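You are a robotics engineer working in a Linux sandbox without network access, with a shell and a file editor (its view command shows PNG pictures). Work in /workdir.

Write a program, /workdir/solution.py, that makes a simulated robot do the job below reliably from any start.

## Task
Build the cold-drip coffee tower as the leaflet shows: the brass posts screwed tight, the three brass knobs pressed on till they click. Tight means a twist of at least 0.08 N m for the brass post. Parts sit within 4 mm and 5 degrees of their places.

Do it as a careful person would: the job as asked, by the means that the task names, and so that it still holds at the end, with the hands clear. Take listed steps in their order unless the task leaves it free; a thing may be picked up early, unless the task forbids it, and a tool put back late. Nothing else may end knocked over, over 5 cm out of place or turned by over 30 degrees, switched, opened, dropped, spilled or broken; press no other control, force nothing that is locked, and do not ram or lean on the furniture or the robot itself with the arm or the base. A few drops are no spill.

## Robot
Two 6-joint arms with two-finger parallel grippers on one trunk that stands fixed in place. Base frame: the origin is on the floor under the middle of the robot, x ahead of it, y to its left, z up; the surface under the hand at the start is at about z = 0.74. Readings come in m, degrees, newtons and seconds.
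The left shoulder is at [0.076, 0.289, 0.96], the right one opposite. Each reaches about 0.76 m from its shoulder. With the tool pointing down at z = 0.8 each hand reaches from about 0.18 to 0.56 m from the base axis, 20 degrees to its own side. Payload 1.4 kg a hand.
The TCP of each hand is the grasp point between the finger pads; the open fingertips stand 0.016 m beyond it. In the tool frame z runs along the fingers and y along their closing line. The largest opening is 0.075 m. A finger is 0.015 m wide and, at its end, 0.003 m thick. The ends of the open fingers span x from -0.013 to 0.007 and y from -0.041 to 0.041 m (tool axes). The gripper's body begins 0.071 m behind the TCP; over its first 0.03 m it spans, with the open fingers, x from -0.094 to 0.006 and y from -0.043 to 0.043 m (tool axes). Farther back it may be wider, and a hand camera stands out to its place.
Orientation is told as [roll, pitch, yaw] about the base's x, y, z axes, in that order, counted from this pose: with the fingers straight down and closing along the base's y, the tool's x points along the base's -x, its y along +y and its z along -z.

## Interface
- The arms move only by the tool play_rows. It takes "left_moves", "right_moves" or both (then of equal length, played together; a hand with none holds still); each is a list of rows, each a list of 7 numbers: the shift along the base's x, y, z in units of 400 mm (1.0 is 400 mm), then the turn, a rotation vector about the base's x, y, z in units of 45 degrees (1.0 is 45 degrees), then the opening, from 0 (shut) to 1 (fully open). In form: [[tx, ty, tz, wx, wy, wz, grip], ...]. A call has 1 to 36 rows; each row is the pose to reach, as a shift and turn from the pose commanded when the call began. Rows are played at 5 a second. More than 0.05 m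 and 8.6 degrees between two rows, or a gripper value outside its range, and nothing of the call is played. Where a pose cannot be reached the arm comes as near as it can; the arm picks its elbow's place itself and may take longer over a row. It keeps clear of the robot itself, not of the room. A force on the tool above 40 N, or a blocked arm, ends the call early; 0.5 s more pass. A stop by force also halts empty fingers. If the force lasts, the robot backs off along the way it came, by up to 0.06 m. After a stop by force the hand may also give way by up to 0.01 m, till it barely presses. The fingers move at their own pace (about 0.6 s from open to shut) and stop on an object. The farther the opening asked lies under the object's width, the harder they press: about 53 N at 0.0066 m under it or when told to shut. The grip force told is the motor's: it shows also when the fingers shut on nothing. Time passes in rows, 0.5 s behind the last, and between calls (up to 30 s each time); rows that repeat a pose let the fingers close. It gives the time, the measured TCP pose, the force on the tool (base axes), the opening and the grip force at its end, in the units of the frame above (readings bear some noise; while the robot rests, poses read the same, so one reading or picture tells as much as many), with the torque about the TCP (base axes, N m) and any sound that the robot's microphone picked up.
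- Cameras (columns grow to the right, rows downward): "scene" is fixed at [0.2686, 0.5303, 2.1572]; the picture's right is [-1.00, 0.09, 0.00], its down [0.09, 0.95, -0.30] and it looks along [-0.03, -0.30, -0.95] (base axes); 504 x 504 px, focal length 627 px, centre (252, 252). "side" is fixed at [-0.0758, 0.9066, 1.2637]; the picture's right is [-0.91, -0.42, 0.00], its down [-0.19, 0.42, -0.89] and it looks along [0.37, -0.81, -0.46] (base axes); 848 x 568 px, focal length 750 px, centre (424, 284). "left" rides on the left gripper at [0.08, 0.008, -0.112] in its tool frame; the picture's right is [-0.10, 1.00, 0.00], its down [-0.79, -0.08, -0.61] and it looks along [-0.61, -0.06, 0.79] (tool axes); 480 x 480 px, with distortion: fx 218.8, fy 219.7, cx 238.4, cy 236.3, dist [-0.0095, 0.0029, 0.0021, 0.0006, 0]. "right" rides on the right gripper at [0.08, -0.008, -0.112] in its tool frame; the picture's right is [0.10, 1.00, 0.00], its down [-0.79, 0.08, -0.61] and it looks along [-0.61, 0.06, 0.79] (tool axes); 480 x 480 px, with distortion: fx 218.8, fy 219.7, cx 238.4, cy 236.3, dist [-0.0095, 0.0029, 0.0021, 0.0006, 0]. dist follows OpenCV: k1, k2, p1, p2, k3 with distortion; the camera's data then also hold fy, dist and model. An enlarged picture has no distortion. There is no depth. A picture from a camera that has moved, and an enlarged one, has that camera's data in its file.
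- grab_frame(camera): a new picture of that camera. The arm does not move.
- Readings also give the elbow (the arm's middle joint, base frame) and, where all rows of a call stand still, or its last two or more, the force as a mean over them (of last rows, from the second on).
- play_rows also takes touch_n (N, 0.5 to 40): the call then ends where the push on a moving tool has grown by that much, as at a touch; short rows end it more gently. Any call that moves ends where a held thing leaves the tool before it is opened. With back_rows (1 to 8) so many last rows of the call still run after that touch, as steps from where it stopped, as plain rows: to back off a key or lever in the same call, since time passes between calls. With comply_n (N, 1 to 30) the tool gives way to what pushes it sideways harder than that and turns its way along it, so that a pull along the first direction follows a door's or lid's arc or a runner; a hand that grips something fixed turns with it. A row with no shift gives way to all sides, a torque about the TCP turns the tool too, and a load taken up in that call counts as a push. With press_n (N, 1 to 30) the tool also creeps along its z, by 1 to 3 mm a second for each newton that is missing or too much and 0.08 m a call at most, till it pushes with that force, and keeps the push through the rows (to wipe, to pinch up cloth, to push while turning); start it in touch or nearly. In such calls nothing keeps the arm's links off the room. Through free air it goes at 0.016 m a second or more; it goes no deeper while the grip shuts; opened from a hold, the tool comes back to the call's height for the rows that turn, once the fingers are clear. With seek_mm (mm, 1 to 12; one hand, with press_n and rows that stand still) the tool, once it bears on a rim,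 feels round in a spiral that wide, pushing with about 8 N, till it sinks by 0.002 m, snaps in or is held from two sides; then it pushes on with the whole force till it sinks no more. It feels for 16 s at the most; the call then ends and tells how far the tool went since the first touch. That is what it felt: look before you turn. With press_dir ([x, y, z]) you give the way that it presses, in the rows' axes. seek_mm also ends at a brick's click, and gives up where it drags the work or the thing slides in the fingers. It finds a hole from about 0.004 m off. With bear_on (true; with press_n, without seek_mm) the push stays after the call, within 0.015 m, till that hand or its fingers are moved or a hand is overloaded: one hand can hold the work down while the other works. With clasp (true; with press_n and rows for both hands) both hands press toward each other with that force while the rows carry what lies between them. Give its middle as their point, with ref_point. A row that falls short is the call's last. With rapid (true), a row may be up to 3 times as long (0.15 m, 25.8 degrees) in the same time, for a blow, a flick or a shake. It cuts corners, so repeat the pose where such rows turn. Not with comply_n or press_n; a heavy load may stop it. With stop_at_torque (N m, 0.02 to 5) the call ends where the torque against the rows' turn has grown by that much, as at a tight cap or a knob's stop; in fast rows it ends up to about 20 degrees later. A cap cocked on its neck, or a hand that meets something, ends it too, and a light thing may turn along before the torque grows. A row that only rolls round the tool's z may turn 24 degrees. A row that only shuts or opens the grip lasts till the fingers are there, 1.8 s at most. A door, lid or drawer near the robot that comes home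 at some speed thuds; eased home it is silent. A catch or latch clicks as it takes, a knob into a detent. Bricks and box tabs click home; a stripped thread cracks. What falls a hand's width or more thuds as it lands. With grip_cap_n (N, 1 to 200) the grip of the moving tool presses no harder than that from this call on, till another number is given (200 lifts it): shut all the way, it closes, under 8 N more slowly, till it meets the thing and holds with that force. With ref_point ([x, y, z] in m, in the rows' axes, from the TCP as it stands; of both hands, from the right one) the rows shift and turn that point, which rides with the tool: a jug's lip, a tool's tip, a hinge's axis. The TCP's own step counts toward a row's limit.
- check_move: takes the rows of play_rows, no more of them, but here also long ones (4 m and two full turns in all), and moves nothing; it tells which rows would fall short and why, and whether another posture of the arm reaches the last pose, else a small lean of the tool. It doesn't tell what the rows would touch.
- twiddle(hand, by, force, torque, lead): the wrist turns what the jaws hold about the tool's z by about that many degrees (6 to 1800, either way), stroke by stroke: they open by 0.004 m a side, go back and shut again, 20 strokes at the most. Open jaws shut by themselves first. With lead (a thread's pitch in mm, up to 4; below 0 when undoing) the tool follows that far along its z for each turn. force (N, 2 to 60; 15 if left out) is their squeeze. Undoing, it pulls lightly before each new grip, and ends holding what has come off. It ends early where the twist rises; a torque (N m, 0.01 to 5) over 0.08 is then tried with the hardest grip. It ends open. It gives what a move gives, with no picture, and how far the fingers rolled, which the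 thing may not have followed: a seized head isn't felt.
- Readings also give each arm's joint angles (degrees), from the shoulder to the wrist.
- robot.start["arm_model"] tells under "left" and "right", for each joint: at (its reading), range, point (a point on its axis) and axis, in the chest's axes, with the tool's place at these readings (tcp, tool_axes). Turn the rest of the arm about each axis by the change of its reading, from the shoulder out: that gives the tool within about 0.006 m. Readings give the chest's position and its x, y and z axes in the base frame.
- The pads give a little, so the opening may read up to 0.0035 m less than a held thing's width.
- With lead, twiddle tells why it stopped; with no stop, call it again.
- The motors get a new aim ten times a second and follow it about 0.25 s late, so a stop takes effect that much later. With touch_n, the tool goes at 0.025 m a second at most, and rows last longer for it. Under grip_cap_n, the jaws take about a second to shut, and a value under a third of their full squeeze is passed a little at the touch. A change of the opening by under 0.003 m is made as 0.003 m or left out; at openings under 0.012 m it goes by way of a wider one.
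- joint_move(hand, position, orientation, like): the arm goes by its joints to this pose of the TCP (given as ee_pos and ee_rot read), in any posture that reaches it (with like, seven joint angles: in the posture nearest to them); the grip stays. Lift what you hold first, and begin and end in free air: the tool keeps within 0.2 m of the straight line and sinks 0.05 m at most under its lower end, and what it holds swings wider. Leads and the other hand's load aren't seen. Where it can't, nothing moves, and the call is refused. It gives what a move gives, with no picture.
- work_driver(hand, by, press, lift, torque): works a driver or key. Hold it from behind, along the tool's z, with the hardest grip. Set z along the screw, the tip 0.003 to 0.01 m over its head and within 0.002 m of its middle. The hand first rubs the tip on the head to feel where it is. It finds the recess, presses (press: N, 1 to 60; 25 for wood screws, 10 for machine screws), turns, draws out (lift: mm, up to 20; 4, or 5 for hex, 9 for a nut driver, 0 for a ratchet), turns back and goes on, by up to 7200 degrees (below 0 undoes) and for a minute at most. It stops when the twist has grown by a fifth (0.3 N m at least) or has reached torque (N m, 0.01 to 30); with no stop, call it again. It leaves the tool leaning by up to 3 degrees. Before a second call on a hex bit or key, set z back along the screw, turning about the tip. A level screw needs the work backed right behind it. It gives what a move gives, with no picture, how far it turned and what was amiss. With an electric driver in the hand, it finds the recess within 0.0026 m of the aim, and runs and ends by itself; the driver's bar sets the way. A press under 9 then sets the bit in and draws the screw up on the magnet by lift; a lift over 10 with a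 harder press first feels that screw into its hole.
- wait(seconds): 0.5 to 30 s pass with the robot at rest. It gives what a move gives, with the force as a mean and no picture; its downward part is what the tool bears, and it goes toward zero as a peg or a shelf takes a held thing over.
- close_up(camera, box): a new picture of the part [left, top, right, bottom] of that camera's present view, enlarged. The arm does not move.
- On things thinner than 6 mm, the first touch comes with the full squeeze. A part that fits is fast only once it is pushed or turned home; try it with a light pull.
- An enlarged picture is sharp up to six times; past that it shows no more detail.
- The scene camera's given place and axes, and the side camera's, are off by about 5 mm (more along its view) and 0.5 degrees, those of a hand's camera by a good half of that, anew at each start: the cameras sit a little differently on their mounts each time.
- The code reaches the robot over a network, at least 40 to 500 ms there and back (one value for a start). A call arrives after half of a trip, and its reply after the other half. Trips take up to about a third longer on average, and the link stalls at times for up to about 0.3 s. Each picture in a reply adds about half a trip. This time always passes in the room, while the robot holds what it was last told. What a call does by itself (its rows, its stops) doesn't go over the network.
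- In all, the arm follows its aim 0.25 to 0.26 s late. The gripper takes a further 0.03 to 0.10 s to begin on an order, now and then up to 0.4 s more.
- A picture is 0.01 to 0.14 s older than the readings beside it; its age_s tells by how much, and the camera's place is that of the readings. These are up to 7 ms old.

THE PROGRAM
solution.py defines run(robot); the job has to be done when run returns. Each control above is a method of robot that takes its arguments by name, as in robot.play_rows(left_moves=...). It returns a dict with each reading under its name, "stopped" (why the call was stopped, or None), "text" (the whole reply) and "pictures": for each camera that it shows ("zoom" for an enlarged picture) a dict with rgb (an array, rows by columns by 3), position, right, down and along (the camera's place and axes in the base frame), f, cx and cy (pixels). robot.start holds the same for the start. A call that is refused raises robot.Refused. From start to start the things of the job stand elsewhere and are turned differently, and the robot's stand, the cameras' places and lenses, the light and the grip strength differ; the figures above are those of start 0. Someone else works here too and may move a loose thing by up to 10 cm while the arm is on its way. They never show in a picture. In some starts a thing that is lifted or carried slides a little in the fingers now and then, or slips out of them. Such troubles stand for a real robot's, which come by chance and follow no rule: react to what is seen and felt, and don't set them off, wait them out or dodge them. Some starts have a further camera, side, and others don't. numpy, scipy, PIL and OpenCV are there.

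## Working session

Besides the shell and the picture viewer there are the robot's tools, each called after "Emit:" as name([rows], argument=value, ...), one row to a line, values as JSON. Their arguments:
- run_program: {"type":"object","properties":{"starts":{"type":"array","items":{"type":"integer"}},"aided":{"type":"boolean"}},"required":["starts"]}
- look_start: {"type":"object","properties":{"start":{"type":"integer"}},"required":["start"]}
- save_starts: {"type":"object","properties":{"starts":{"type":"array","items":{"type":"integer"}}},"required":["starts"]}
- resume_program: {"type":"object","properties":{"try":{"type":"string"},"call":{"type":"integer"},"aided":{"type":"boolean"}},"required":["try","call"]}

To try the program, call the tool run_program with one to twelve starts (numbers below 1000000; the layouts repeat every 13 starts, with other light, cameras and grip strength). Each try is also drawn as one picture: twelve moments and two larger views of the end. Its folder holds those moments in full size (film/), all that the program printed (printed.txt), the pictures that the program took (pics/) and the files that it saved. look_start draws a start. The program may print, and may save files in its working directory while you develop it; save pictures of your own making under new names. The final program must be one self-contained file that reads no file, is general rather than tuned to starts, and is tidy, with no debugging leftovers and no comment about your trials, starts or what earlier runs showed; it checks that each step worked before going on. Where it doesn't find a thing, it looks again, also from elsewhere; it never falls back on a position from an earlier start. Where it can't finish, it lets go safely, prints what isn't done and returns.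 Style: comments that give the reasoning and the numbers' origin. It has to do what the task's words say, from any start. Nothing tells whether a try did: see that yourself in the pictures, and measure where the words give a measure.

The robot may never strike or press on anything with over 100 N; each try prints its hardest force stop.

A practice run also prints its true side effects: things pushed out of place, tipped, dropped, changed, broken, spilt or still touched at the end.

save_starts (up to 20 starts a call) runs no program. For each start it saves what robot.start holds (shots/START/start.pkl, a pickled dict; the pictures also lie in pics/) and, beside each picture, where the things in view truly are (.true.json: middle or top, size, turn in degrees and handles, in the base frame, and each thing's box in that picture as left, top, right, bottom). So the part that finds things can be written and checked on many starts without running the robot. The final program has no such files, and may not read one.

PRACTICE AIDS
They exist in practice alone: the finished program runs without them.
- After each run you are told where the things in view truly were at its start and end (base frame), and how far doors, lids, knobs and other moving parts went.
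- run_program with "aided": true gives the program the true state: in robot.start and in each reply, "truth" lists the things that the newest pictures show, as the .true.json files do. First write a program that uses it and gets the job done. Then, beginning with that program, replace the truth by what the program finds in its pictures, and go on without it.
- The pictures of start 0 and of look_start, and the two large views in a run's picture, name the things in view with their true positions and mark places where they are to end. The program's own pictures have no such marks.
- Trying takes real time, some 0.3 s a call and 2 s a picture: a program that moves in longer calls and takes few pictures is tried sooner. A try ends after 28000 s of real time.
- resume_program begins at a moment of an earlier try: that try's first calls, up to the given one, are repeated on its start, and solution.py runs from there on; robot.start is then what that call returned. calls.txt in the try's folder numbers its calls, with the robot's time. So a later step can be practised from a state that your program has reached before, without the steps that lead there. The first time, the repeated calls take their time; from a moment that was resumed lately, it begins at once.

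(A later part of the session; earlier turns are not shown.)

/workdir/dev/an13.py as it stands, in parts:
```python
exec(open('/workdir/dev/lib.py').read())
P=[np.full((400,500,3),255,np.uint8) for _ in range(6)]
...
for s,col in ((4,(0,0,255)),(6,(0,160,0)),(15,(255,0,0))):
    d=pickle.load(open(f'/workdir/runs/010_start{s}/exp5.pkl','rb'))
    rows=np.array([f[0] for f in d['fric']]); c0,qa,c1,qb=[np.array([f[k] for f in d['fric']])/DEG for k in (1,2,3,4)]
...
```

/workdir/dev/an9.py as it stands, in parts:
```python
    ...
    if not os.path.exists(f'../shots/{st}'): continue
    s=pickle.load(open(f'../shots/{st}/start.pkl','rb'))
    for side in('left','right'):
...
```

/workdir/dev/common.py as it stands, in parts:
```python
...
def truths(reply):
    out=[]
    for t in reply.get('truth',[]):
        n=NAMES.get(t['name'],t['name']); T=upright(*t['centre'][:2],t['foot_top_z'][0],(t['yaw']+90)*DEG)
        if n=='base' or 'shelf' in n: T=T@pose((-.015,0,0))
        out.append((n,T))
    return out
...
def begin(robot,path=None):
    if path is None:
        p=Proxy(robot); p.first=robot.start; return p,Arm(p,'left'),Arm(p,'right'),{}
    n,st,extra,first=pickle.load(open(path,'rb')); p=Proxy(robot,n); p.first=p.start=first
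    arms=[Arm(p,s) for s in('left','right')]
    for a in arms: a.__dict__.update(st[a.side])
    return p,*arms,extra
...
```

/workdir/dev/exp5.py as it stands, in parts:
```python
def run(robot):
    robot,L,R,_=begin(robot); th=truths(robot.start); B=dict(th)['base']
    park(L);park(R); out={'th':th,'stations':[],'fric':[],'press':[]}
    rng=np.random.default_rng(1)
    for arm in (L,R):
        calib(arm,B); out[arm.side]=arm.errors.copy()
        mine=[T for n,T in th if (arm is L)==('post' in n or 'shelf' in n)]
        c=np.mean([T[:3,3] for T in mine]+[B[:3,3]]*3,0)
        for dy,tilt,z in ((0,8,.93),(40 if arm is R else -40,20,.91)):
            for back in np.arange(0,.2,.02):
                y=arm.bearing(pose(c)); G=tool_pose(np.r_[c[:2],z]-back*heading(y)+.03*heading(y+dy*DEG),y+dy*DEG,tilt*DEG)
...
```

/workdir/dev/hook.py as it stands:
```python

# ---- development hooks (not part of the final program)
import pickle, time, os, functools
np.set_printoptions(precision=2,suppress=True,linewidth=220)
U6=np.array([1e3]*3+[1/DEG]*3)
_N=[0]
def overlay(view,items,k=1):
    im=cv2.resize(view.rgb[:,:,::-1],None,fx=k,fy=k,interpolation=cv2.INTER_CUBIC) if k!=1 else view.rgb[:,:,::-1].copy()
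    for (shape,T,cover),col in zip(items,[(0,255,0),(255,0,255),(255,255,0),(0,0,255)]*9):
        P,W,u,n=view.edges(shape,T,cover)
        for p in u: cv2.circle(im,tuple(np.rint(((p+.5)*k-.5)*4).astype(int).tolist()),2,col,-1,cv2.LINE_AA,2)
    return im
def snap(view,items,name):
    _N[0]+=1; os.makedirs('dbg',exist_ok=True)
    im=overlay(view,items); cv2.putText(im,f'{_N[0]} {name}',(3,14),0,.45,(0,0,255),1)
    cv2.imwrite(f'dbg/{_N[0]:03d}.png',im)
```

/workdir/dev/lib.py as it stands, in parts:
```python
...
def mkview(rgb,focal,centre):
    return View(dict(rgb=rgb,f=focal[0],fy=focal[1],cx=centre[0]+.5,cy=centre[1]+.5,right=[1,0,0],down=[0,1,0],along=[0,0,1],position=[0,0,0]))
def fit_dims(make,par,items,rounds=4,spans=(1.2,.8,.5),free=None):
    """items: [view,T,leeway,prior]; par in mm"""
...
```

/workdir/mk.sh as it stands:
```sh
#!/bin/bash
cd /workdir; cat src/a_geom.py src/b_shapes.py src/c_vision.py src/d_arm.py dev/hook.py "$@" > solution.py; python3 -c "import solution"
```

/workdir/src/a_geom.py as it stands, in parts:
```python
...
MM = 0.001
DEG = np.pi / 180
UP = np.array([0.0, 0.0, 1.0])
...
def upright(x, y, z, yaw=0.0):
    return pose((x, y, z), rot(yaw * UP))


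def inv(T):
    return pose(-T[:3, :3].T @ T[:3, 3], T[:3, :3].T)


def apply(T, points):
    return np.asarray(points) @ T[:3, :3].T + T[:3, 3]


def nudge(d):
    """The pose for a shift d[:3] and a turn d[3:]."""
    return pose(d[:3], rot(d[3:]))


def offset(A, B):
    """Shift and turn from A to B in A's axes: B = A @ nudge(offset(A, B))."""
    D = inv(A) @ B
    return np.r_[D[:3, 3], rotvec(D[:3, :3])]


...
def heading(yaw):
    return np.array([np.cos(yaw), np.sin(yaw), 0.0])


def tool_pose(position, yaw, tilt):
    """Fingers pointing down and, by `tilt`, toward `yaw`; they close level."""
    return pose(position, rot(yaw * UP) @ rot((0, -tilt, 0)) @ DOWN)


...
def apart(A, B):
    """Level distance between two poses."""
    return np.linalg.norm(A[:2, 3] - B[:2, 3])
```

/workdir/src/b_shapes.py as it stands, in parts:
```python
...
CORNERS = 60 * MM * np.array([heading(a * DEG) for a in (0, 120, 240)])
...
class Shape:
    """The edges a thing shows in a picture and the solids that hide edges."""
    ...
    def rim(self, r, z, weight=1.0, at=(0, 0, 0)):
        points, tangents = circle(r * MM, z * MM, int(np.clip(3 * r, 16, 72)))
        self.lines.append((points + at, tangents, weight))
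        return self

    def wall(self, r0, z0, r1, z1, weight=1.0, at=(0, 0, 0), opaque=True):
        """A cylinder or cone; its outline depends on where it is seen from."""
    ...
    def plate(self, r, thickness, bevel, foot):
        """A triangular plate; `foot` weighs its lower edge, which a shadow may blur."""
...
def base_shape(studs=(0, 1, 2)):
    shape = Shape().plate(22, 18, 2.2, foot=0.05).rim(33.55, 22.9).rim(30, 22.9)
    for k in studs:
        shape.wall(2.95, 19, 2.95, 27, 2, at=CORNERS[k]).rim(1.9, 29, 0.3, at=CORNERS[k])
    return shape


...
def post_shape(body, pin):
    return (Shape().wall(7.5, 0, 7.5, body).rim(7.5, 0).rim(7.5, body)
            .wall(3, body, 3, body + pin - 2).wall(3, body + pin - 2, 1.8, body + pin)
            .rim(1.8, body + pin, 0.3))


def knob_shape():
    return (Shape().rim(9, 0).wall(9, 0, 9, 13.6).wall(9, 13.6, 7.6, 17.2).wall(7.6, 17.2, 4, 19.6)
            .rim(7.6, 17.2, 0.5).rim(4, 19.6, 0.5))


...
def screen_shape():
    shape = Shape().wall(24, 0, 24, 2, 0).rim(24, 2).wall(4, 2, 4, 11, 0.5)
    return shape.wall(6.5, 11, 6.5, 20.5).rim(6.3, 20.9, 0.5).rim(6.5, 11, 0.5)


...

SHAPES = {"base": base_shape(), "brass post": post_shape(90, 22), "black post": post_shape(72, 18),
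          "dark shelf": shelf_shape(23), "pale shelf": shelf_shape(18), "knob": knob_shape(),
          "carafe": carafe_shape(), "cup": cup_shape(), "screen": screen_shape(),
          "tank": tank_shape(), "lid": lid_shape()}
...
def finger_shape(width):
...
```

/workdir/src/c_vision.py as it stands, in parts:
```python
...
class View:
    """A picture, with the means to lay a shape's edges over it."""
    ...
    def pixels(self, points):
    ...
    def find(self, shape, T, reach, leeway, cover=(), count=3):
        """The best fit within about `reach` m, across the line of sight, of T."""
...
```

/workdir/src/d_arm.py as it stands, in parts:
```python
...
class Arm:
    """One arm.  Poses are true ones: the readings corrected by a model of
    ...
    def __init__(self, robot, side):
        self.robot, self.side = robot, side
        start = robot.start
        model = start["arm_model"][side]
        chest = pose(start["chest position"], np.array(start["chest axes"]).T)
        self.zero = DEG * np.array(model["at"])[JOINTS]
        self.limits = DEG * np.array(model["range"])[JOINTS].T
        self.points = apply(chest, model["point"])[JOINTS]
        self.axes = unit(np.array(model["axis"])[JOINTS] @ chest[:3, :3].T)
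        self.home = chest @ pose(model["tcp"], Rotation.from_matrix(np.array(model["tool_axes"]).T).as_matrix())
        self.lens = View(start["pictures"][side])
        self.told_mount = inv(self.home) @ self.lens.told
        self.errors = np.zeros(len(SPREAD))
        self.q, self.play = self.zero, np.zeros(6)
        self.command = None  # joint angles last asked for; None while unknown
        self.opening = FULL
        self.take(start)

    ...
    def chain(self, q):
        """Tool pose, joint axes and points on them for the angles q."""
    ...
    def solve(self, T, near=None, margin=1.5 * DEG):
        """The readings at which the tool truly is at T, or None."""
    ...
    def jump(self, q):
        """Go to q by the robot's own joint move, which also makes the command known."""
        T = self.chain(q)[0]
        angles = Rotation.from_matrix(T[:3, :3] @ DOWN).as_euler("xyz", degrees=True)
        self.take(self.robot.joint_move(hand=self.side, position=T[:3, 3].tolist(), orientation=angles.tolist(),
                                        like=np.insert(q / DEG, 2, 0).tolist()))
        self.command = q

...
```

```bash
cd /workdir && cat runs/011_start4/log.txt
```

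```text
A          [1.  1.5 1.5 1.5 1.5 1.5] [0.51 1.05 0.92 1.2  0.98 1.11] lag [0.49 0.45 0.58 0.3  0.52 0.39]
  wait     [1.  1.5 1.5 1.5 1.5 1.5] [0.52 1.08 0.9  1.25 0.98 1.02] lag [0.48 0.42 0.6  0.25 0.52 0.48]
B          [0. 0. 0. 0. 0. 0.] [0.16 0.67 0.81 0.37 0.31 0.01] lag [-0.16 -0.67 -0.81 -0.37 -0.31 -0.01]
  wait     [0. 0. 0. 0. 0. 0.] [0.13 0.67 0.81 0.37 0.32 0.  ] lag [-0.13 -0.67 -0.81 -0.37 -0.32 -0.  ]
A          [1.  1.5 1.5 1.5 1.5 1.5] [0.73 0.63 1.36 1.26 1.22 1.2 ] lag [0.27 0.87 0.14 0.24 0.28 0.3 ]
  wait     [1.  1.5 1.5 1.5 1.5 1.5] [0.75 0.65 1.37 1.25 1.21 1.21] lag [0.25 0.85 0.13 0.25 0.29 0.29]
B          [0. 0. 0. 0. 0. 0.] [0.29 0.61 0.6  0.61 0.4  0.01] lag [-0.29 -0.61 -0.6  -0.61 -0.4  -0.01]
  wait     [0. 0. 0. 0. 0. 0.] [0.08 0.63 0.5  0.6  0.4  0.01] lag [-0.08 -0.63 -0.5  -0.6  -0.4  -0.01]
A          [1.  1.5 1.5 1.5 1.5 1.5] [0.53 0.63 1.38 1.27 1.07 0.92] lag [0.47 0.87 0.12 0.23 0.43 0.58]
  wait     [1.  1.5 1.5 1.5 1.5 1.5] [0.53 0.63 1.4  1.29 1.07 1.02] lag [0.47 0.87 0.1  0.21 0.43 0.48]
B          [0. 0. 0. 0. 0. 0.] [0.19 0.46 0.41 0.89 0.49 0.21] lag [-0.19 -0.46 -0.41 -0.89 -0.49 -0.21]
  wait     [0. 0. 0. 0. 0. 0.] [0.19 0.38 0.4  0.85 0.49 0.21] lag [-0.19 -0.38 -0.4  -0.85 -0.49 -0.21]
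A3         [1.  1.5 1.5 1.5 1.5 1.5] [0.78 0.56 1.11 1.48 1.2  1.21] lag [0.22 0.94 0.39 0.02 0.3  0.29]
B3         [0. 0. 0. 0. 0. 0.] [0.48 0.39 0.76 0.69 0.5  0.41] lag [-0.48 -0.39 -0.76 -0.69 -0.5  -0.41]
A3         [1.  1.5 1.5 1.5 1.5 1.5] [0.85 0.82 1.08 1.29 1.22 1.51] lag [ 0.15  0.68  0.42  0.21  0.28 -0.01]
B3         [0. 0. 0. 0. 0. 0.] [0.43 0.54 0.86 0.25 0.53 0.3 ] lag [-0.43 -0.54 -0.86 -0.25 -0.53 -0.3 ]
A3         [1.  1.5 1.5 1.5 1.5 1.5] [0.76 0.64 1.44 0.93 1.11 1.11] lag [0.24 0.86 0.06 0.57 0.39 0.39]
B3         [0. 0. 0. 0. 0. 0.] [0.14 0.63 0.82 0.21 0.42 0.31] lag [-0.14 -0.63 -0.82 -0.21 -0.42 -0.31]
J1 1       [0.15 0.   0.   0.   0.   0.  ] [0.16 0.63 0.7  0.19 0.31 0.11] lag [-0.01 -0.63 -0.7  -0.19 -0.31 -0.11]
J1 2       [0.3 0.  0.  0.  0.  0. ] [0.3  0.62 0.69 0.19 0.29 0.11] lag [ 0.   -0.62 -0.69 -0.19 -0.29 -0.11]
J1 3       [0.45 0.   0.   0.   0.   0.  ] [0.38 0.62 0.68 0.18 0.3  0.11] lag [ 0.07 -0.62 -0.68 -0.18 -0.3  -0.11]
J1 4       [0.6 0.  0.  0.  0.  0. ] [0.47 0.51 0.7  0.2  0.3  0.11] lag [ 0.13 -0.51 -0.7  -0.2  -0.3  -0.11]
J1 5       [0.75 0.   0.   0.   0.   0.  ] [0.51 0.54 0.65 0.23 0.28 0.11] lag [ 0.24 -0.54 -0.65 -0.23 -0.28 -0.11]
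J1 6       [0.9 0.  0.  0.  0.  0. ] [0.53 0.53 0.54 0.23 0.33 0.1 ] lag [ 0.37 -0.53 -0.54 -0.23 -0.33 -0.1 ]
J1 7       [1.05 0.   0.   0.   0.   0.  ] [0.75 0.51 0.51 0.22 0.31 0.11] lag [ 0.3  -0.51 -0.51 -0.22 -0.31 -0.11]
J1 8       [1.2 0.  0.  0.  0.  0. ] [0.93 0.46 0.41 0.18 0.22 0.1 ] lag [ 0.27 -0.46 -0.41 -0.18 -0.22 -0.1 ]
J1 9       [1.35 0.   0.   0.   0.   0.  ] [1.09 0.49 0.39 0.22 0.19 0.11] lag [ 0.26 -0.49 -0.39 -0.22 -0.19 -0.11]
J1 10      [1.5 0.  0.  0.  0.  0. ] [1.08 0.45 0.41 0.19 0.1  0.11] lag [ 0.42 -0.45 -0.41 -0.19 -0.1  -0.11]
J1 11      [1.65 0.   0.   0.   0.   0.  ] [1.31 0.5  0.38 0.2  0.18 0.11] lag [ 0.34 -0.5  -0.38 -0.2  -0.18 -0.11]
J1 12      [1.8 0.  0.  0.  0.  0. ] [1.51 0.46 0.39 0.16 0.18 0.11] lag [ 0.29 -0.46 -0.39 -0.16 -0.18 -0.11]
back       [0. 0. 0. 0. 0. 0.] [0.36 0.16 0.4  0.17 0.11 0.01] lag [-0.36 -0.16 -0.4  -0.17 -0.11 -0.01]
J2 1       [0.   0.15 0.   0.   0.   0.  ] [0.31 0.22 0.38 0.08 0.08 0.01] lag [-0.31 -0.07 -0.38 -0.08 -0.08 -0.01]
J2 2       [0.  0.3 0.  0.  0.  0. ] [0.31 0.2  0.4  0.02 0.18 0.02] lag [-0.31  0.1  -0.4  -0.02 -0.18 -0.02]
J2 3       [0.   0.45 0.   0.   0.   0.  ] [0.38 0.2  0.4  0.02 0.2  0.01] lag [-0.38  0.25 -0.4  -0.02 -0.2  -0.01]
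J2 4       [0.  0.6 0.  0.  0.  0. ] [0.4  0.22 0.42 0.02 0.19 0.01] lag [-0.4   0.38 -0.42 -0.02 -0.19 -0.01]
J2 5       [0.   0.75 0.   0.   0.   0.  ] [0.31 0.24 0.42 0.   0.18 0.02] lag [-0.31  0.51 -0.42 -0.   -0.18 -0.02]
J2 6       [0.  0.9 0.  0.  0.  0. ] [ 0.31  0.25  0.4  -0.02  0.18  0.01] lag [-0.31  0.65 -0.4   0.02 -0.18 -0.01]
J2 7       [0.   1.05 0.   0.   0.   0.  ] [ 0.25  0.66  0.38 -0.05  0.11  0.01] lag [-0.25  0.39 -0.38  0.05 -0.11 -0.01]
J2 8       [0.  1.2 0.  0.  0.  0. ] [ 0.25  0.65  0.38 -0.04  0.11  0.01] lag [-0.25  0.55 -0.38  0.04 -0.11 -0.01]
J2 9       [0.   1.35 0.   0.   0.   0.  ] [ 0.26  0.65  0.37 -0.04  0.11  0.01] lag [-0.26  0.7  -0.37  0.04 -0.11 -0.01]
J2 10      [0.  1.5 0.  0.  0.  0. ] [ 0.24  1.06  0.39 -0.04  0.12  0.  ] lag [-0.24  0.44 -0.39  0.04 -0.12 -0.  ]
J2 11      [0.   1.65 0.   0.   0.   0.  ] [ 0.24  1.06  0.39 -0.04  0.12  0.  ] lag [-0.24  0.59 -0.39  0.04 -0.12 -0.  ]
J2 12      [0.  1.8 0.  0.  0.  0. ] [ 0.21  1.24  0.36 -0.05  0.08  0.01] lag [-0.21  0.56 -0.36  0.05 -0.08 -0.01]
back       [0. 0. 0. 0. 0. 0.] [0.06 0.48 0.28 0.01 0.01 0.01] lag [-0.06 -0.48 -0.28 -0.01 -0.01 -0.01]
J3 1       [0.   0.   0.15 0.   0.   0.  ] [ 0.12  0.25  0.32 -0.01  0.13  0.  ] lag [-0.12 -0.25 -0.17  0.01 -0.13 -0.  ]
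J3 2       [0.  0.  0.3 0.  0.  0. ] [ 0.15  0.26  0.31 -0.02  0.11  0.01] lag [-0.15 -0.26 -0.01  0.02 -0.11 -0.01]
J3 3       [0.   0.   0.45 0.   0.   0.  ] [0.12 0.24 0.33 0.01 0.13 0.  ] lag [-0.12 -0.24  0.12 -0.01 -0.13 -0.  ]
J3 4       [0.  0.  0.6 0.  0.  0. ] [0.17 0.26 0.34 0.01 0.11 0.01] lag [-0.17 -0.26  0.26 -0.01 -0.11 -0.01]
J3 5       [0.   0.   0.75 0.   0.   0.  ] [ 0.25  0.24  0.58 -0.03  0.11  0.01] lag [-0.25 -0.24  0.17  0.03 -0.11 -0.01]
J3 6       [0.  0.  0.9 0.  0.  0. ] [ 0.15  0.26  0.82 -0.01  0.11  0.01] lag [-0.15 -0.26  0.08  0.01 -0.11 -0.01]
J3 7       [0.   0.   1.05 0.   0.   0.  ] [0.19 0.26 0.94 0.   0.09 0.01] lag [-0.19 -0.26  0.11 -0.   -0.09 -0.01]
J3 8       [0.  0.  1.2 0.  0.  0. ] [0.18 0.24 1.03 0.01 0.1  0.01] lag [-0.18 -0.24  0.17 -0.01 -0.1  -0.01]
J3 9       [0.   0.   1.35 0.   0.   0.  ] [ 0.26  0.25  1.28 -0.04  0.11  0.11] lag [-0.26 -0.25  0.07  0.04 -0.11 -0.11]
J3 10      [0.  0.  1.5 0.  0.  0. ] [ 0.24  0.25  1.28 -0.04  0.12  0.  ] lag [-0.24 -0.25  0.22  0.04 -0.12 -0.  ]
J3 11      [0.   0.   1.65 0.   0.   0.  ] [ 0.27  0.21  1.47 -0.01  0.11  0.11] lag [-0.27 -0.21  0.18  0.01 -0.11 -0.11]
J3 12      [0.  0.  1.8 0.  0.  0. ] [ 0.18  0.22  1.49 -0.01  0.1   0.01] lag [-0.18 -0.22  0.31  0.01 -0.1  -0.01]
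back       [0. 0. 0. 0. 0. 0.] [0.35 0.23 0.4  0.1  0.12 0.01] lag [-0.35 -0.23 -0.4  -0.1  -0.12 -0.01]
J4 1       [0.   0.   0.   0.15 0.   0.  ] [0.34 0.24 0.39 0.08 0.12 0.01] lag [-0.34 -0.24 -0.39  0.07 -0.12 -0.01]
J4 2       [0.  0.  0.  0.3 0.  0. ] [0.25 0.23 0.35 0.15 0.11 0.01] lag [-0.25 -0.23 -0.35  0.15 -0.11 -0.01]
J4 3       [0.   0.   0.   0.45 0.   0.  ] [0.29 0.22 0.35 0.16 0.09 0.01] lag [-0.29 -0.22 -0.35  0.29 -0.09 -0.01]
J4 4       [0.  0.  0.  0.6 0.  0. ] [0.15 0.19 0.38 0.4  0.11 0.01] lag [-0.15 -0.19 -0.38  0.2  -0.11 -0.01]
J4 5       [0.   0.   0.   0.75 0.   0.  ] [0.19 0.19 0.38 0.4  0.09 0.01] lag [-0.19 -0.19 -0.38  0.35 -0.09 -0.01]
J4 6       [0.  0.  0.  0.9 0.  0. ] [0.2  0.25 0.3  0.78 0.08 0.01] lag [-0.2  -0.25 -0.3   0.12 -0.08 -0.01]
J4 7       [0.   0.   0.   1.05 0.   0.  ] [0.2  0.2  0.38 0.7  0.08 0.01] lag [-0.2  -0.2  -0.38  0.35 -0.08 -0.01]
J4 8       [0.  0.  0.  1.2 0.  0. ] [0.25 0.18 0.37 0.7  0.12 0.01] lag [-0.25 -0.18 -0.37  0.5  -0.12 -0.01]
J4 9       [0.   0.   0.   1.35 0.   0.  ] [0.26 0.22 0.32 0.82 0.11 0.01] lag [-0.26 -0.22 -0.32  0.53 -0.11 -0.01]
J4 10      [0.  0.  0.  1.5 0.  0. ] [0.33 0.17 0.35 0.81 0.12 0.1 ] lag [-0.33 -0.17 -0.35  0.69 -0.12 -0.1 ]
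J4 11      [0.   0.   0.   1.65 0.   0.  ] [0.33 0.17 0.35 0.81 0.12 0.  ] lag [-0.33 -0.17 -0.35  0.84 -0.12 -0.  ]
J4 12      [0.  0.  0.  1.8 0.  0. ] [0.32 0.24 0.3  1.38 0.08 0.02] lag [-0.32 -0.24 -0.3   0.42 -0.08 -0.02]
back       [0. 0. 0. 0. 0. 0.] [0.15 0.22 0.31 0.31 0.12 0.01] lag [-0.15 -0.22 -0.31 -0.31 -0.12 -0.01]
dither 1.0 [ 0.27 -0.46 -0.92 -0.97  0.63  0.83] [ 0.26 -0.12 -0.66 -1.    0.61  0.61] lag [ 0.02 -0.34 -0.26  0.04  0.02  0.22]
dither 1.0 [ 0.21  0.46  0.09  0.87  0.63 -0.99] [ 0.36  0.37  0.59  0.66  0.81 -0.69] lag [-0.15  0.09 -0.51  0.21 -0.18 -0.3 ]
dither 1.0 [ 0.71 -0.93  0.46 -0.65  0.73  0.08] [ 0.78 -1.12  1.04 -0.6   0.9   0.21] lag [-0.06  0.19 -0.58 -0.05 -0.17 -0.13]
dither 1.0 [-0.4  -0.15 -0.94 -0.75  0.34  0.29] [-0.4  -0.06 -0.79 -0.81  0.39  0.01] lag [-0.   -0.1  -0.15  0.06 -0.05  0.28]
dither 1.0 [ 0.23 -0.23  0.99  0.96  0.37  0.3 ] [ 0.35 -0.19  1.22  0.85  0.61  0.41] lag [-0.12 -0.04 -0.23  0.11 -0.24 -0.11]
dither 1.6 [ 0.38 -0.22 -0.73  0.44  0.05 -0.38] [ 0.44 -0.17 -0.32  0.37  0.22 -0.09] lag [-0.07 -0.06 -0.41  0.07 -0.17 -0.28]
dither 1.6 [-0.03  0.78  0.87 -0.28  0.14 -0.36] [ 0.25  0.79  1.24 -0.42  0.31 -0.19] lag [-0.28 -0.01 -0.37  0.14 -0.17 -0.16]
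dither 1.6 [ 0.19 -0.32 -0.22  0.78 -0.55  0.25] [ 0.41 -0.63  0.45  0.61 -0.42  0.31] lag [-0.22  0.31 -0.67  0.17 -0.13 -0.07]
dither 1.6 [-0.83  0.67  0.57 -0.52  0.75 -0.88] [-0.43  0.59  0.9  -0.67  1.   -0.89] lag [-0.41  0.08 -0.33  0.15 -0.25  0.01]
dither 1.6 [-0.33 -0.7  -0.1   0.59 -0.54 -0.9 ] [-0.26 -0.93  0.43  0.39 -0.38 -1.1 ] lag [-0.07  0.23 -0.53  0.2  -0.16  0.2 ]
dither slow [-0.19 -0.6  -0.82  0.16 -0.4   0.34] [-0.43 -0.45 -0.77  0.1  -0.5   0.01] lag [ 0.24 -0.15 -0.05  0.06  0.09  0.34]
dither slow [-0.6   0.88 -0.27 -0.79  0.26  0.85] [-0.2   1.14 -0.12 -0.83  0.59  1.31] lag [-0.4  -0.25 -0.15  0.04 -0.33 -0.46]
dither slow [-0.12  0.91 -0.   -0.15  0.24  0.99] [ 0.22  0.86  0.21 -0.42  0.58  1.32] lag [-0.34  0.05 -0.21  0.28 -0.34 -0.33]
dither slow [ 0.9  -0.08  0.52 -0.01  0.06  0.57] [ 0.91  0.18  0.64 -0.11  0.18  0.41] lag [-0.01 -0.26 -0.12  0.1  -0.12  0.16]
dither slow [-0.17  0.47  0.42  0.86 -0.77  0.46] [ 0.06  0.8   0.49  0.61 -0.59  0.71] lag [-0.23 -0.33 -0.07  0.26 -0.18 -0.25]
```

```bash
cd /workdir && cat > dev/an14.py <<'E'
exec(open('/workdir/dev/lib.py').read())
import sys
obs=[];ns=0;objs={}
for s in (4,6,15):
    d=pickle.load(open(f'/workdir/runs/010_start{s}/exp5.pkl','rb'))
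    for side,mount,width,q,items in d['stations']:
        for n,T,rgb,fo,ce,C in items:
            v=mkview(rgb,fo,ce); v.cover=[(finger_shape(width),inv(mount))]
            cover=[(SHAPES[m],inv(C)@W) for m,W in d['th'] if W is not T and not np.allclose(W,T) and apart(W,T)<.15]
            tri=n=='base' or 'shelf' in n
            f=v.find(SHAPES[n],inv(C)@T,.008,np.array([.006,.006,.004,.3*DEG,.3*DEG,2*DEG if tri else 1e-4]),cover)
            if f.count>40 and f.score>.4:
                key=(s,n,round(T[0,3],3)); objs.setdefault(key,len(objs)); obs.append((ns,C,n,T,f,objs[key],v,cover))
        ns+=1
types=sorted({o[2] for o in obs})
def whit(f):
    S=np.linalg.inv(f.information+np.eye(6))+np.diag(np.repeat([.05*MM,.03*DEG],3)**2); return np.linalg.inv(np.linalg.cholesky(S))
Ws=[whit(o[4]) for o in obs]
def unpack(x): return x[:6*ns].reshape(-1,6)*1e-3,x[6*ns:6*ns+3*len(objs)].reshape(-1,3)*1e-3,x[6*ns+3*len(objs):]*1e-2
def res(x,parts=False):
    cam,ob,sc=unpack(x); r=[]
    for (k,C,n,T,f,j,_,_),W in zip(obs,Ws):
        P=inv(C@nudge(cam[k]))@T@upright(ob[j,0],ob[j,1],0,ob[j,2]); P[:3,3]*=1+sc[types.index(n)]
        r.append(W@offset(f.T,P))
    if parts: return r
    r=np.concatenate(r); return np.r_[r/(1+r**2/9)**.25,(ob/[.3e-3,.3e-3,.3*DEG]).ravel(),(cam/np.repeat([5e-3,.3*DEG],3)).ravel(),sc/.03]
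R=least_squares(res,np.zeros(6*ns+3*len(objs)+len(types)),max_nfev=12)
cam,ob,sc=unpack(R.x); sd=np.sqrt(np.diag(np.linalg.inv(R.jac.T@R.jac)))[-len(types):]
rr=res(R.x,True)
for t,a,b in zip(types,sc,sd): print(t,'appears farther by %.2f%% +-%.2f'%(a*100,b),np.round([np.linalg.norm(r) for r,o in zip(rr,obs) if o[2]==t],1),np.round(np.mean([o[4].score for o in obs if o[2]==t]),2))
for k in range(ns):
    C=[o[1] for o in obs if o[0]==k][0]; print(k,sum(o[0]==k for o in obs),C[:3,:3]@cam[k,:3]*1e3,C[:3,:3]@cam[k,3:]/DEG)
pickle.dump([(n,v.rgb,v.focal,v.centre,v.cover,cover,inv(C@nudge(cam[k]))@T@upright(ob[j,0],ob[j,1],0,ob[j,2])) for k,C,n,T,f,j,v,cover in obs],open('/workdir/dev/ba.pkl','wb'))
E
time python3 dev/an14.py
```

```text
base appears farther by 0.01% +-0.04 [1.5 1.  1.3 1.  1.2 1.2 1.4 1.  1.4 0.9 1.  0.7] 0.8
black post appears farther by 0.32% +-0.09 [0.7 0.8 0.7 1.4 0.5 1.3 0.4 0.7 1.  0.6] 0.74
brass post appears farther by 0.24% +-0.07 [1.4 0.7 1.3 0.5 0.7 0.8 1.1 1.  1.6 0.8 1.5 1.4 1.2 1.9 0.5 1. ] 0.7
carafe appears farther by 0.33% +-0.10 [5.3 1.7 0.8 0.7] 0.54
cup appears farther by 0.05% +-0.06 [1.  0.6 1.  0.7 0.9 0.5 0.8 1.  0.7] 0.56
dark shelf appears farther by 0.02% +-0.05 [0.6 0.6 0.7 0.7 0.4 1.1 0.5 0.6 1.1 1.2] 0.75
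knob appears farther by 0.48% +-0.23 [0.4 0.6 0.4 0.6 0.3 0.5 0.7 0.2 0.8 0.4 0.4 0.4 0.8 0.4] 0.58
lid appears farther by 0.47% +-0.22 [0.8 1.1 0.9] 0.69
pale shelf appears farther by -0.17% +-0.31 [0.3 0.6 0.5] 0.65
screen appears farther by 1.50% +-0.12 [1.4 1.2 1.8 0.5 1.4 0.9 1.4 2.3] 0.69
tank appears farther by 0.02% +-0.07 [0.8 1.5 1.1 0.8 1.2 0.4 1.5 0.6] 0.57
0 9 [-2.89 -1.16  1.  ] [-0.15 -0.17  0.58]
1 7 [-1.   -0.66  1.91] [-0.   -0.09  0.55]
2 6 [ 0.12 -0.03 -0.  ] [ 0.34 -0.18  0.42]
3 12 [ 1.62 -0.4  -0.08] [ 0.18 -0.    0.32]
4 7 [-0.8  -1.33  1.14] [-0.05 -0.05  0.32]
5 10 [-0.55  0.26  0.83] [-0.07  0.04  0.3 ]
6 5 [-0.28  0.2   0.53] [ 0.2  -0.1   0.21]
7 12 [ 0.76  0.32 -0.02] [0.1  0.03 0.2 ]
8 6 [-2.57 -0.92  0.83] [-0.1  -0.09  0.62]
9 9 [-1.82  0.71  0.62] [-0.02 -0.02  0.62]
10 5 [ 0.77 -0.52  0.45] [ 0.3  -0.08  0.49]
11 9 [ 1.72 -0.51  0.39] [0.01 0.04 0.4 ]
real	0m26.990s
user	0m26.531s
sys	0m1.851s
```

```bash
cd /workdir && cat > dev/an15.py <<'E'
exec(open('/workdir/dev/lib.py').read())
D=pickle.load(open('/workdir/dev/ba.pkl','rb'))
def items(name):
    out=[]
    for n,rgb,fo,ce,c0,c1,T in D:
        if n==name:
            v=mkview(rgb,fo,ce); v.cover=c0+c1; out.append([v,T,np.array([.3*MM,.3*MM,.15*MM,.04*DEG,.04*DEG,.2*DEG if 'shelf' in n or n=='base' else 1e-4]),T])
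    return out
def post(r,r0,r1,body,rp,tip,rt,z0):
    return (Shape().wall(r,0,r,body).rim(r0,z0).rim(r1,body).wall(rp,body,rp,tip-2).wall(rp,tip-2,rt,tip).rim(rt,tip,.3))
fit_dims(post,dict(r=7.5,r0=7.5,r1=7.5,body=90,rp=3,tip=112,rt=1.8,z0=0),items('brass post'),free=['r','r0','r1','body','rp','tip','rt'])
fit_dims(post,dict(r=7.5,r0=7.5,r1=7.5,body=72,rp=3,tip=90,rt=1.8,z0=0),items('black post'),free=['r','r0','r1','body','rp','tip','rt'])
def screen(r,t,rs,rk,z1,z2,r3): return Shape().wall(r,0,r,t,0).rim(r,t).wall(rs,t,rs,z1,.5).wall(rk,z1,rk,z2-.4).rim(r3,z2,.5).rim(rk,z1,.5)
fit_dims(screen,dict(r=24,t=2,rs=4,rk=6.5,z1=11,z2=20.9,r3=6.3),items('screen'))
def knob(r0,r,z1,r2,z2,r3,z3): return Shape().rim(r0,0).wall(r,0,r,z1).wall(r,z1,r2,z2).wall(r2,z2,r3,z3).rim(r2,z2,.5).rim(r3,z3,.5)
fit_dims(knob,dict(r0=9,r=9,z1=13.6,r2=7.6,z2=17.2,r3=4,z3=19.6),items('knob'))
def base(r,b,ro,ri,z): 
    s=Shape().plate(r,18,b,foot=.05).rim(ro,z).rim(ri,z)
    for k in range(3): s.wall(2.95,19,2.95,27,2,at=CORNERS[k]).rim(1.9,29,.3,at=CORNERS[k])
    return s
fit_dims(base,dict(r=22,b=2.2,ro=33.55,ri=30,z=22.9),items('base'))
def shelf(r,h,p):
    s=Shape().plate(r,10,.1,foot=.3).rim(h,10)
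    for c in CORNERS: s.rim(p,10,at=c)
    return s
fit_dims(shelf,dict(r=15,h=23,p=3.55),items('dark shelf'))
fit_dims(shelf,dict(r=15,h=18,p=3.55),items('pale shelf'))
ims=[]
for name in ('screen','knob','lid','carafe','cup','tank','black post','pale shelf'):
    for it in items(name)[:2]: ims.append(cv2.resize(overlay(it[0],[(SHAPES[name],it[1],())]),(400,400),interpolation=cv2.INTER_AREA))
cv2.imwrite('/workdir/pics/a.png',np.vstack([np.hstack(ims[i:i+4]) for i in range(0,16,4)]))
E
time python3 dev/an15.py
```

```text
{'r': 7.41, 'r0': 7.46, 'r1': 7.51, 'body': 89.86, 'rp': 2.95, 'tip': 111.81, 'rt': 1.77} q 0.698 sd [0.01 0.05 0.04 0.09 0.03 0.11 0.07]
{'r': 7.39, 'r0': 7.44, 'r1': 7.46, 'body': 71.79, 'rp': 2.99, 'tip': 89.78, 'rt': 1.55} q 0.745 sd [0.02 0.07 0.05 0.07 0.04 0.11 0.12]
{'r': 23.61, 't': 1.99, 'rs': 3.88, 'rk': 6.5, 'z1': 11.1, 'z2': 20.67, 'r3': 6.17} q 0.688 sd [0.03 0.12 0.22 0.06 0.23 0.15 0.09]
{'r0': 8.94, 'r': 8.86, 'z1': 13.76, 'r2': 7.51, 'z2': 17.02, 'r3': 4.09, 'z3': 19.58} q 0.584 sd [0.05 0.03 0.31 0.08 0.13 0.12 0.15]
{'r': 21.79, 'b': 1.92, 'ro': 33.57, 'ri': 30.02, 'z': 22.95} q 0.803 sd [0.06 0.19 0.02 0.02 0.06]
{'r': 14.97, 'h': 23.04, 'p': 3.55} q 0.752 sd [0.03 0.03 0.03]
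{'r': 15.14, 'h': 17.95, 'p': 3.41} q 0.651 sd [0.2  0.15 0.14]
real	0m4.932s
user	0m4.957s
sys	0m0.152s
```

View /workdir/pics/a.png

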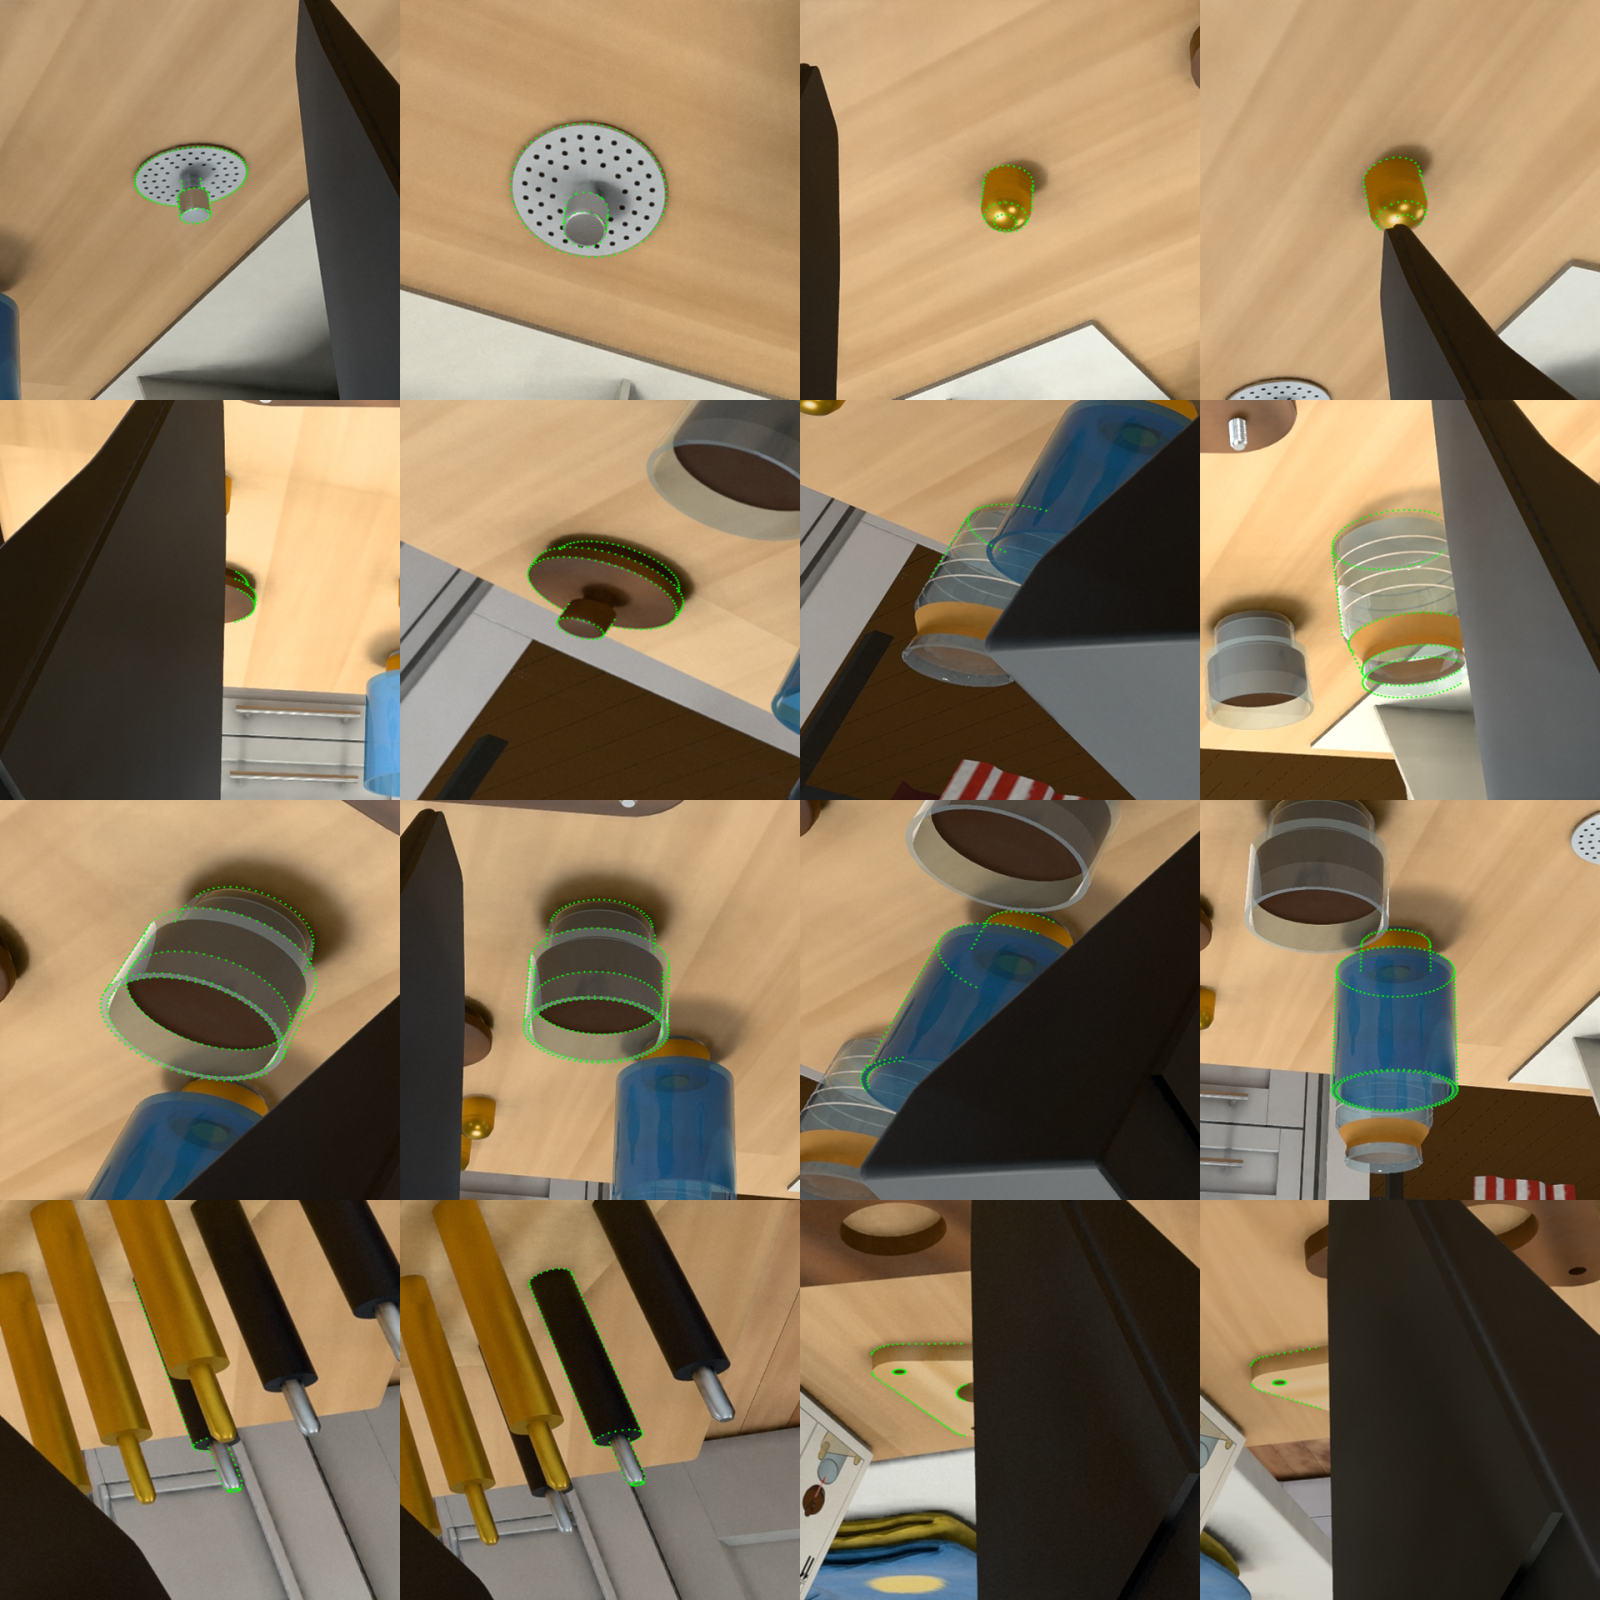

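```bash
cd /workdir && python3 - <<'E'
s=open('src/b_shapes.py').read()
s=s.replace('''Shape().plate(22, 18, 2.2, foot=0.05).rim(33.55, 22.9).rim(30, 22.9)''','''Shape().plate(21.85, 18, 2, foot=0.05).rim(33.57, 22.95).rim(30, 22.95)''')
s=s.replace('''Shape().wall(7.5, 0, 7.5, body).rim(7.5, 0).rim(7.5, body)
            .wall(3, body, 3, body + pin - 2).wall(3, body + pin - 2, 1.8, body + pin)
            .rim(1.8, body + pin, 0.3))''','''Shape().wall(7.41, 0, 7.41, body).rim(7.46, 0).rim(7.5, body)
            .wall(2.96, body, 2.96, body + pin - 2).wall(2.96, body + pin - 2, 1.7, body + pin)
            .rim(1.7, body + pin, 0.3))''').replace('post_shape(90, 22)','post_shape(89.9, 22)').replace('post_shape(72, 18)','post_shape(71.9, 18)')
s=s.replace('''Shape().rim(9, 0).wall(9, 0, 9, 13.6).wall(9, 13.6, 7.6, 17.2).wall(7.6, 17.2, 4, 19.6)
            .rim(7.6, 17.2, 0.5)''','''Shape().rim(8.95, 0).wall(8.88, 0, 8.88, 13.7).wall(8.88, 13.7, 7.5, 17.1).wall(7.5, 17.1, 4, 19.6)
            .rim(7.5, 17.1, 0.5)''')
s=s.replace('wall(24, 0, 24, 2, 0).rim(24, 2)','wall(23.6, 0, 23.6, 2, 0).rim(23.6, 2)').replace('.rim(6.3, 20.9, 0.5)','.rim(6.2, 20.7, 0.5)')
open('src/b_shapes.py','w').write(s)
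exec(open('/workdir/dev/lib.py').read())
np.set_printoptions(precision=4)
for st in (0,5):
  S=pickle.load(open(f'shots/{st}/start.pkl','rb'))
  class Rb: start=S
  for side in ('left','right'):
    a=Arm(Rb,side); T,ax,p=a.chain(np.array([0,0,90,90,90,0])*DEG)
    print(side,S['chest position'],a.limits/DEG); print(np.c_[ax,p]); print(T)
E
cat > dev/exp7.py <<'E'
def run(robot):
    robot,L,R,_=begin(robot); out={'th':truths(robot.start),'tiles':[]}
    for arm,sg in((L,1),(R,-1)):
        arm.jump(arm.solve(tool_pose(arm.points[0]*(1,1,0)+.2*heading(sg*80*DEG)+UP*.99,sg*80*DEG,0)))
    r=robot.grab_frame(camera='scene'); v=View(r['pictures']['scene']); out['full']=r['pictures']['scene']; out['th2']=truths(r)
    for x in (.3,.58):
        for y in (-.42,-.14,.14,.42):
            u=v.pixels(apply(inv(v.pose),[(x+a,y+b,z) for a in(-.16,.16) for b in (-.16,.16) for z in (.74,.85)]))
            lo,hi=np.clip(u.min(0),0,504),np.clip(u.max(0),0,504)
            if (hi-lo).min()<20: continue
            out['tiles'].append(robot.close_up(camera='scene',box=[int(k) for k in np.r_[lo,hi]])['pictures']['zoom'])
    pickle.dump(out,open('scene.pkl','wb'))
E
./mk.sh dev/common.py dev/exp7.py
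```

```text
left [0.0, 0.0, 0.96] [[-148.  -88.    2.  -88.    2. -118.]
 [ 173.  118.  175.   88.  178.  118.]]
[[ 0.      0.     -1.      0.06    0.3     0.9191]
 [ 0.      1.      0.      0.08    0.2999  0.96  ]
 [ 0.      1.     -0.      0.08    0.3     1.224 ]
 [ 0.      1.     -0.      0.325   0.3     1.284 ]
 [ 1.     -0.     -0.      0.3645  0.3     1.21  ]
 [ 0.      0.0001  1.      0.325   0.3001  1.1747]]
[[-1.     -0.     -0.      0.281 ]
 [-0.      1.     -0.0001  0.3   ]
 [ 0.     -0.0001 -1.      1.0437]
 [ 0.      0.      0.      1.    ]]
right [0.0, 0.0, 0.96] [[-148.  -88.    2.  -88.    2. -118.]
 [ 173.  118.  175.   88.  178.  118.]]
[[ 0.      0.      1.      0.06   -0.3     0.9191]
 [ 0.0001  1.      0.      0.08   -0.2999  0.96  ]
 [ 0.0001  1.      0.      0.08   -0.3     1.224 ]
 [ 0.0001  1.      0.      0.325  -0.2999  1.2839]
 [-1.      0.0001  0.0002  0.3645 -0.3     1.21  ]
 [-0.0001  0.0001 -1.      0.325  -0.3     1.1746]]
[[-1.      0.     -0.0001  0.281 ]
 [ 0.      1.      0.0001 -0.3   ]
 [ 0.0001  0.0001 -1.      1.0437]
 [ 0.      0.      0.      1.    ]]
left [0.0002, -0.0, 0.96] [[-148.  -88.    2.  -88.    2. -118.]
 [ 173.  118.  175.   88.  178.  118.]]
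[[ 0.      0.     -1.      0.0602  0.3     0.9191]
 [-0.      1.      0.      0.0802  0.3     0.96  ]
 [-0.      1.      0.      0.0802  0.2999  1.224 ]
 [-0.      1.      0.      0.3252  0.3     1.2841]
 [ 1.      0.      0.0001  0.3647  0.3     1.2101]
 [-0.0001  0.      1.      0.3251  0.3     1.1748]]
[[-1.     -0.0001  0.0001  0.2812]
 [-0.0001  1.     -0.0001  0.3   ]
 [-0.0001 -0.0001 -1.      1.0438]
 [ 0.      0.      0.      1.    ]]
right [0.0002, -0.0, 0.96] [[-148.  -88.    2.  -88.    2. -118.]
 [ 173.  118.  175.   88.  178.  118.]]
[[ 0.      0.      1.      0.0602 -0.3     0.9191]
 [ 0.      1.      0.      0.0802 -0.3     0.96  ]
 [ 0.      1.     -0.      0.0802 -0.2999  1.224 ]
 [ 0.      1.     -0.      0.3252 -0.3     1.284 ]
 [-1.      0.     -0.0001  0.3647 -0.3     1.2101]
 [ 0.0001  0.     -1.      0.3252 -0.3     1.1747]]
[[-1.      0.      0.0001  0.2813]
 [ 0.      1.     -0.     -0.3   ]
 [-0.0001 -0.     -1.      1.0437]
 [ 0.      0.      0.      1.    ]]
```

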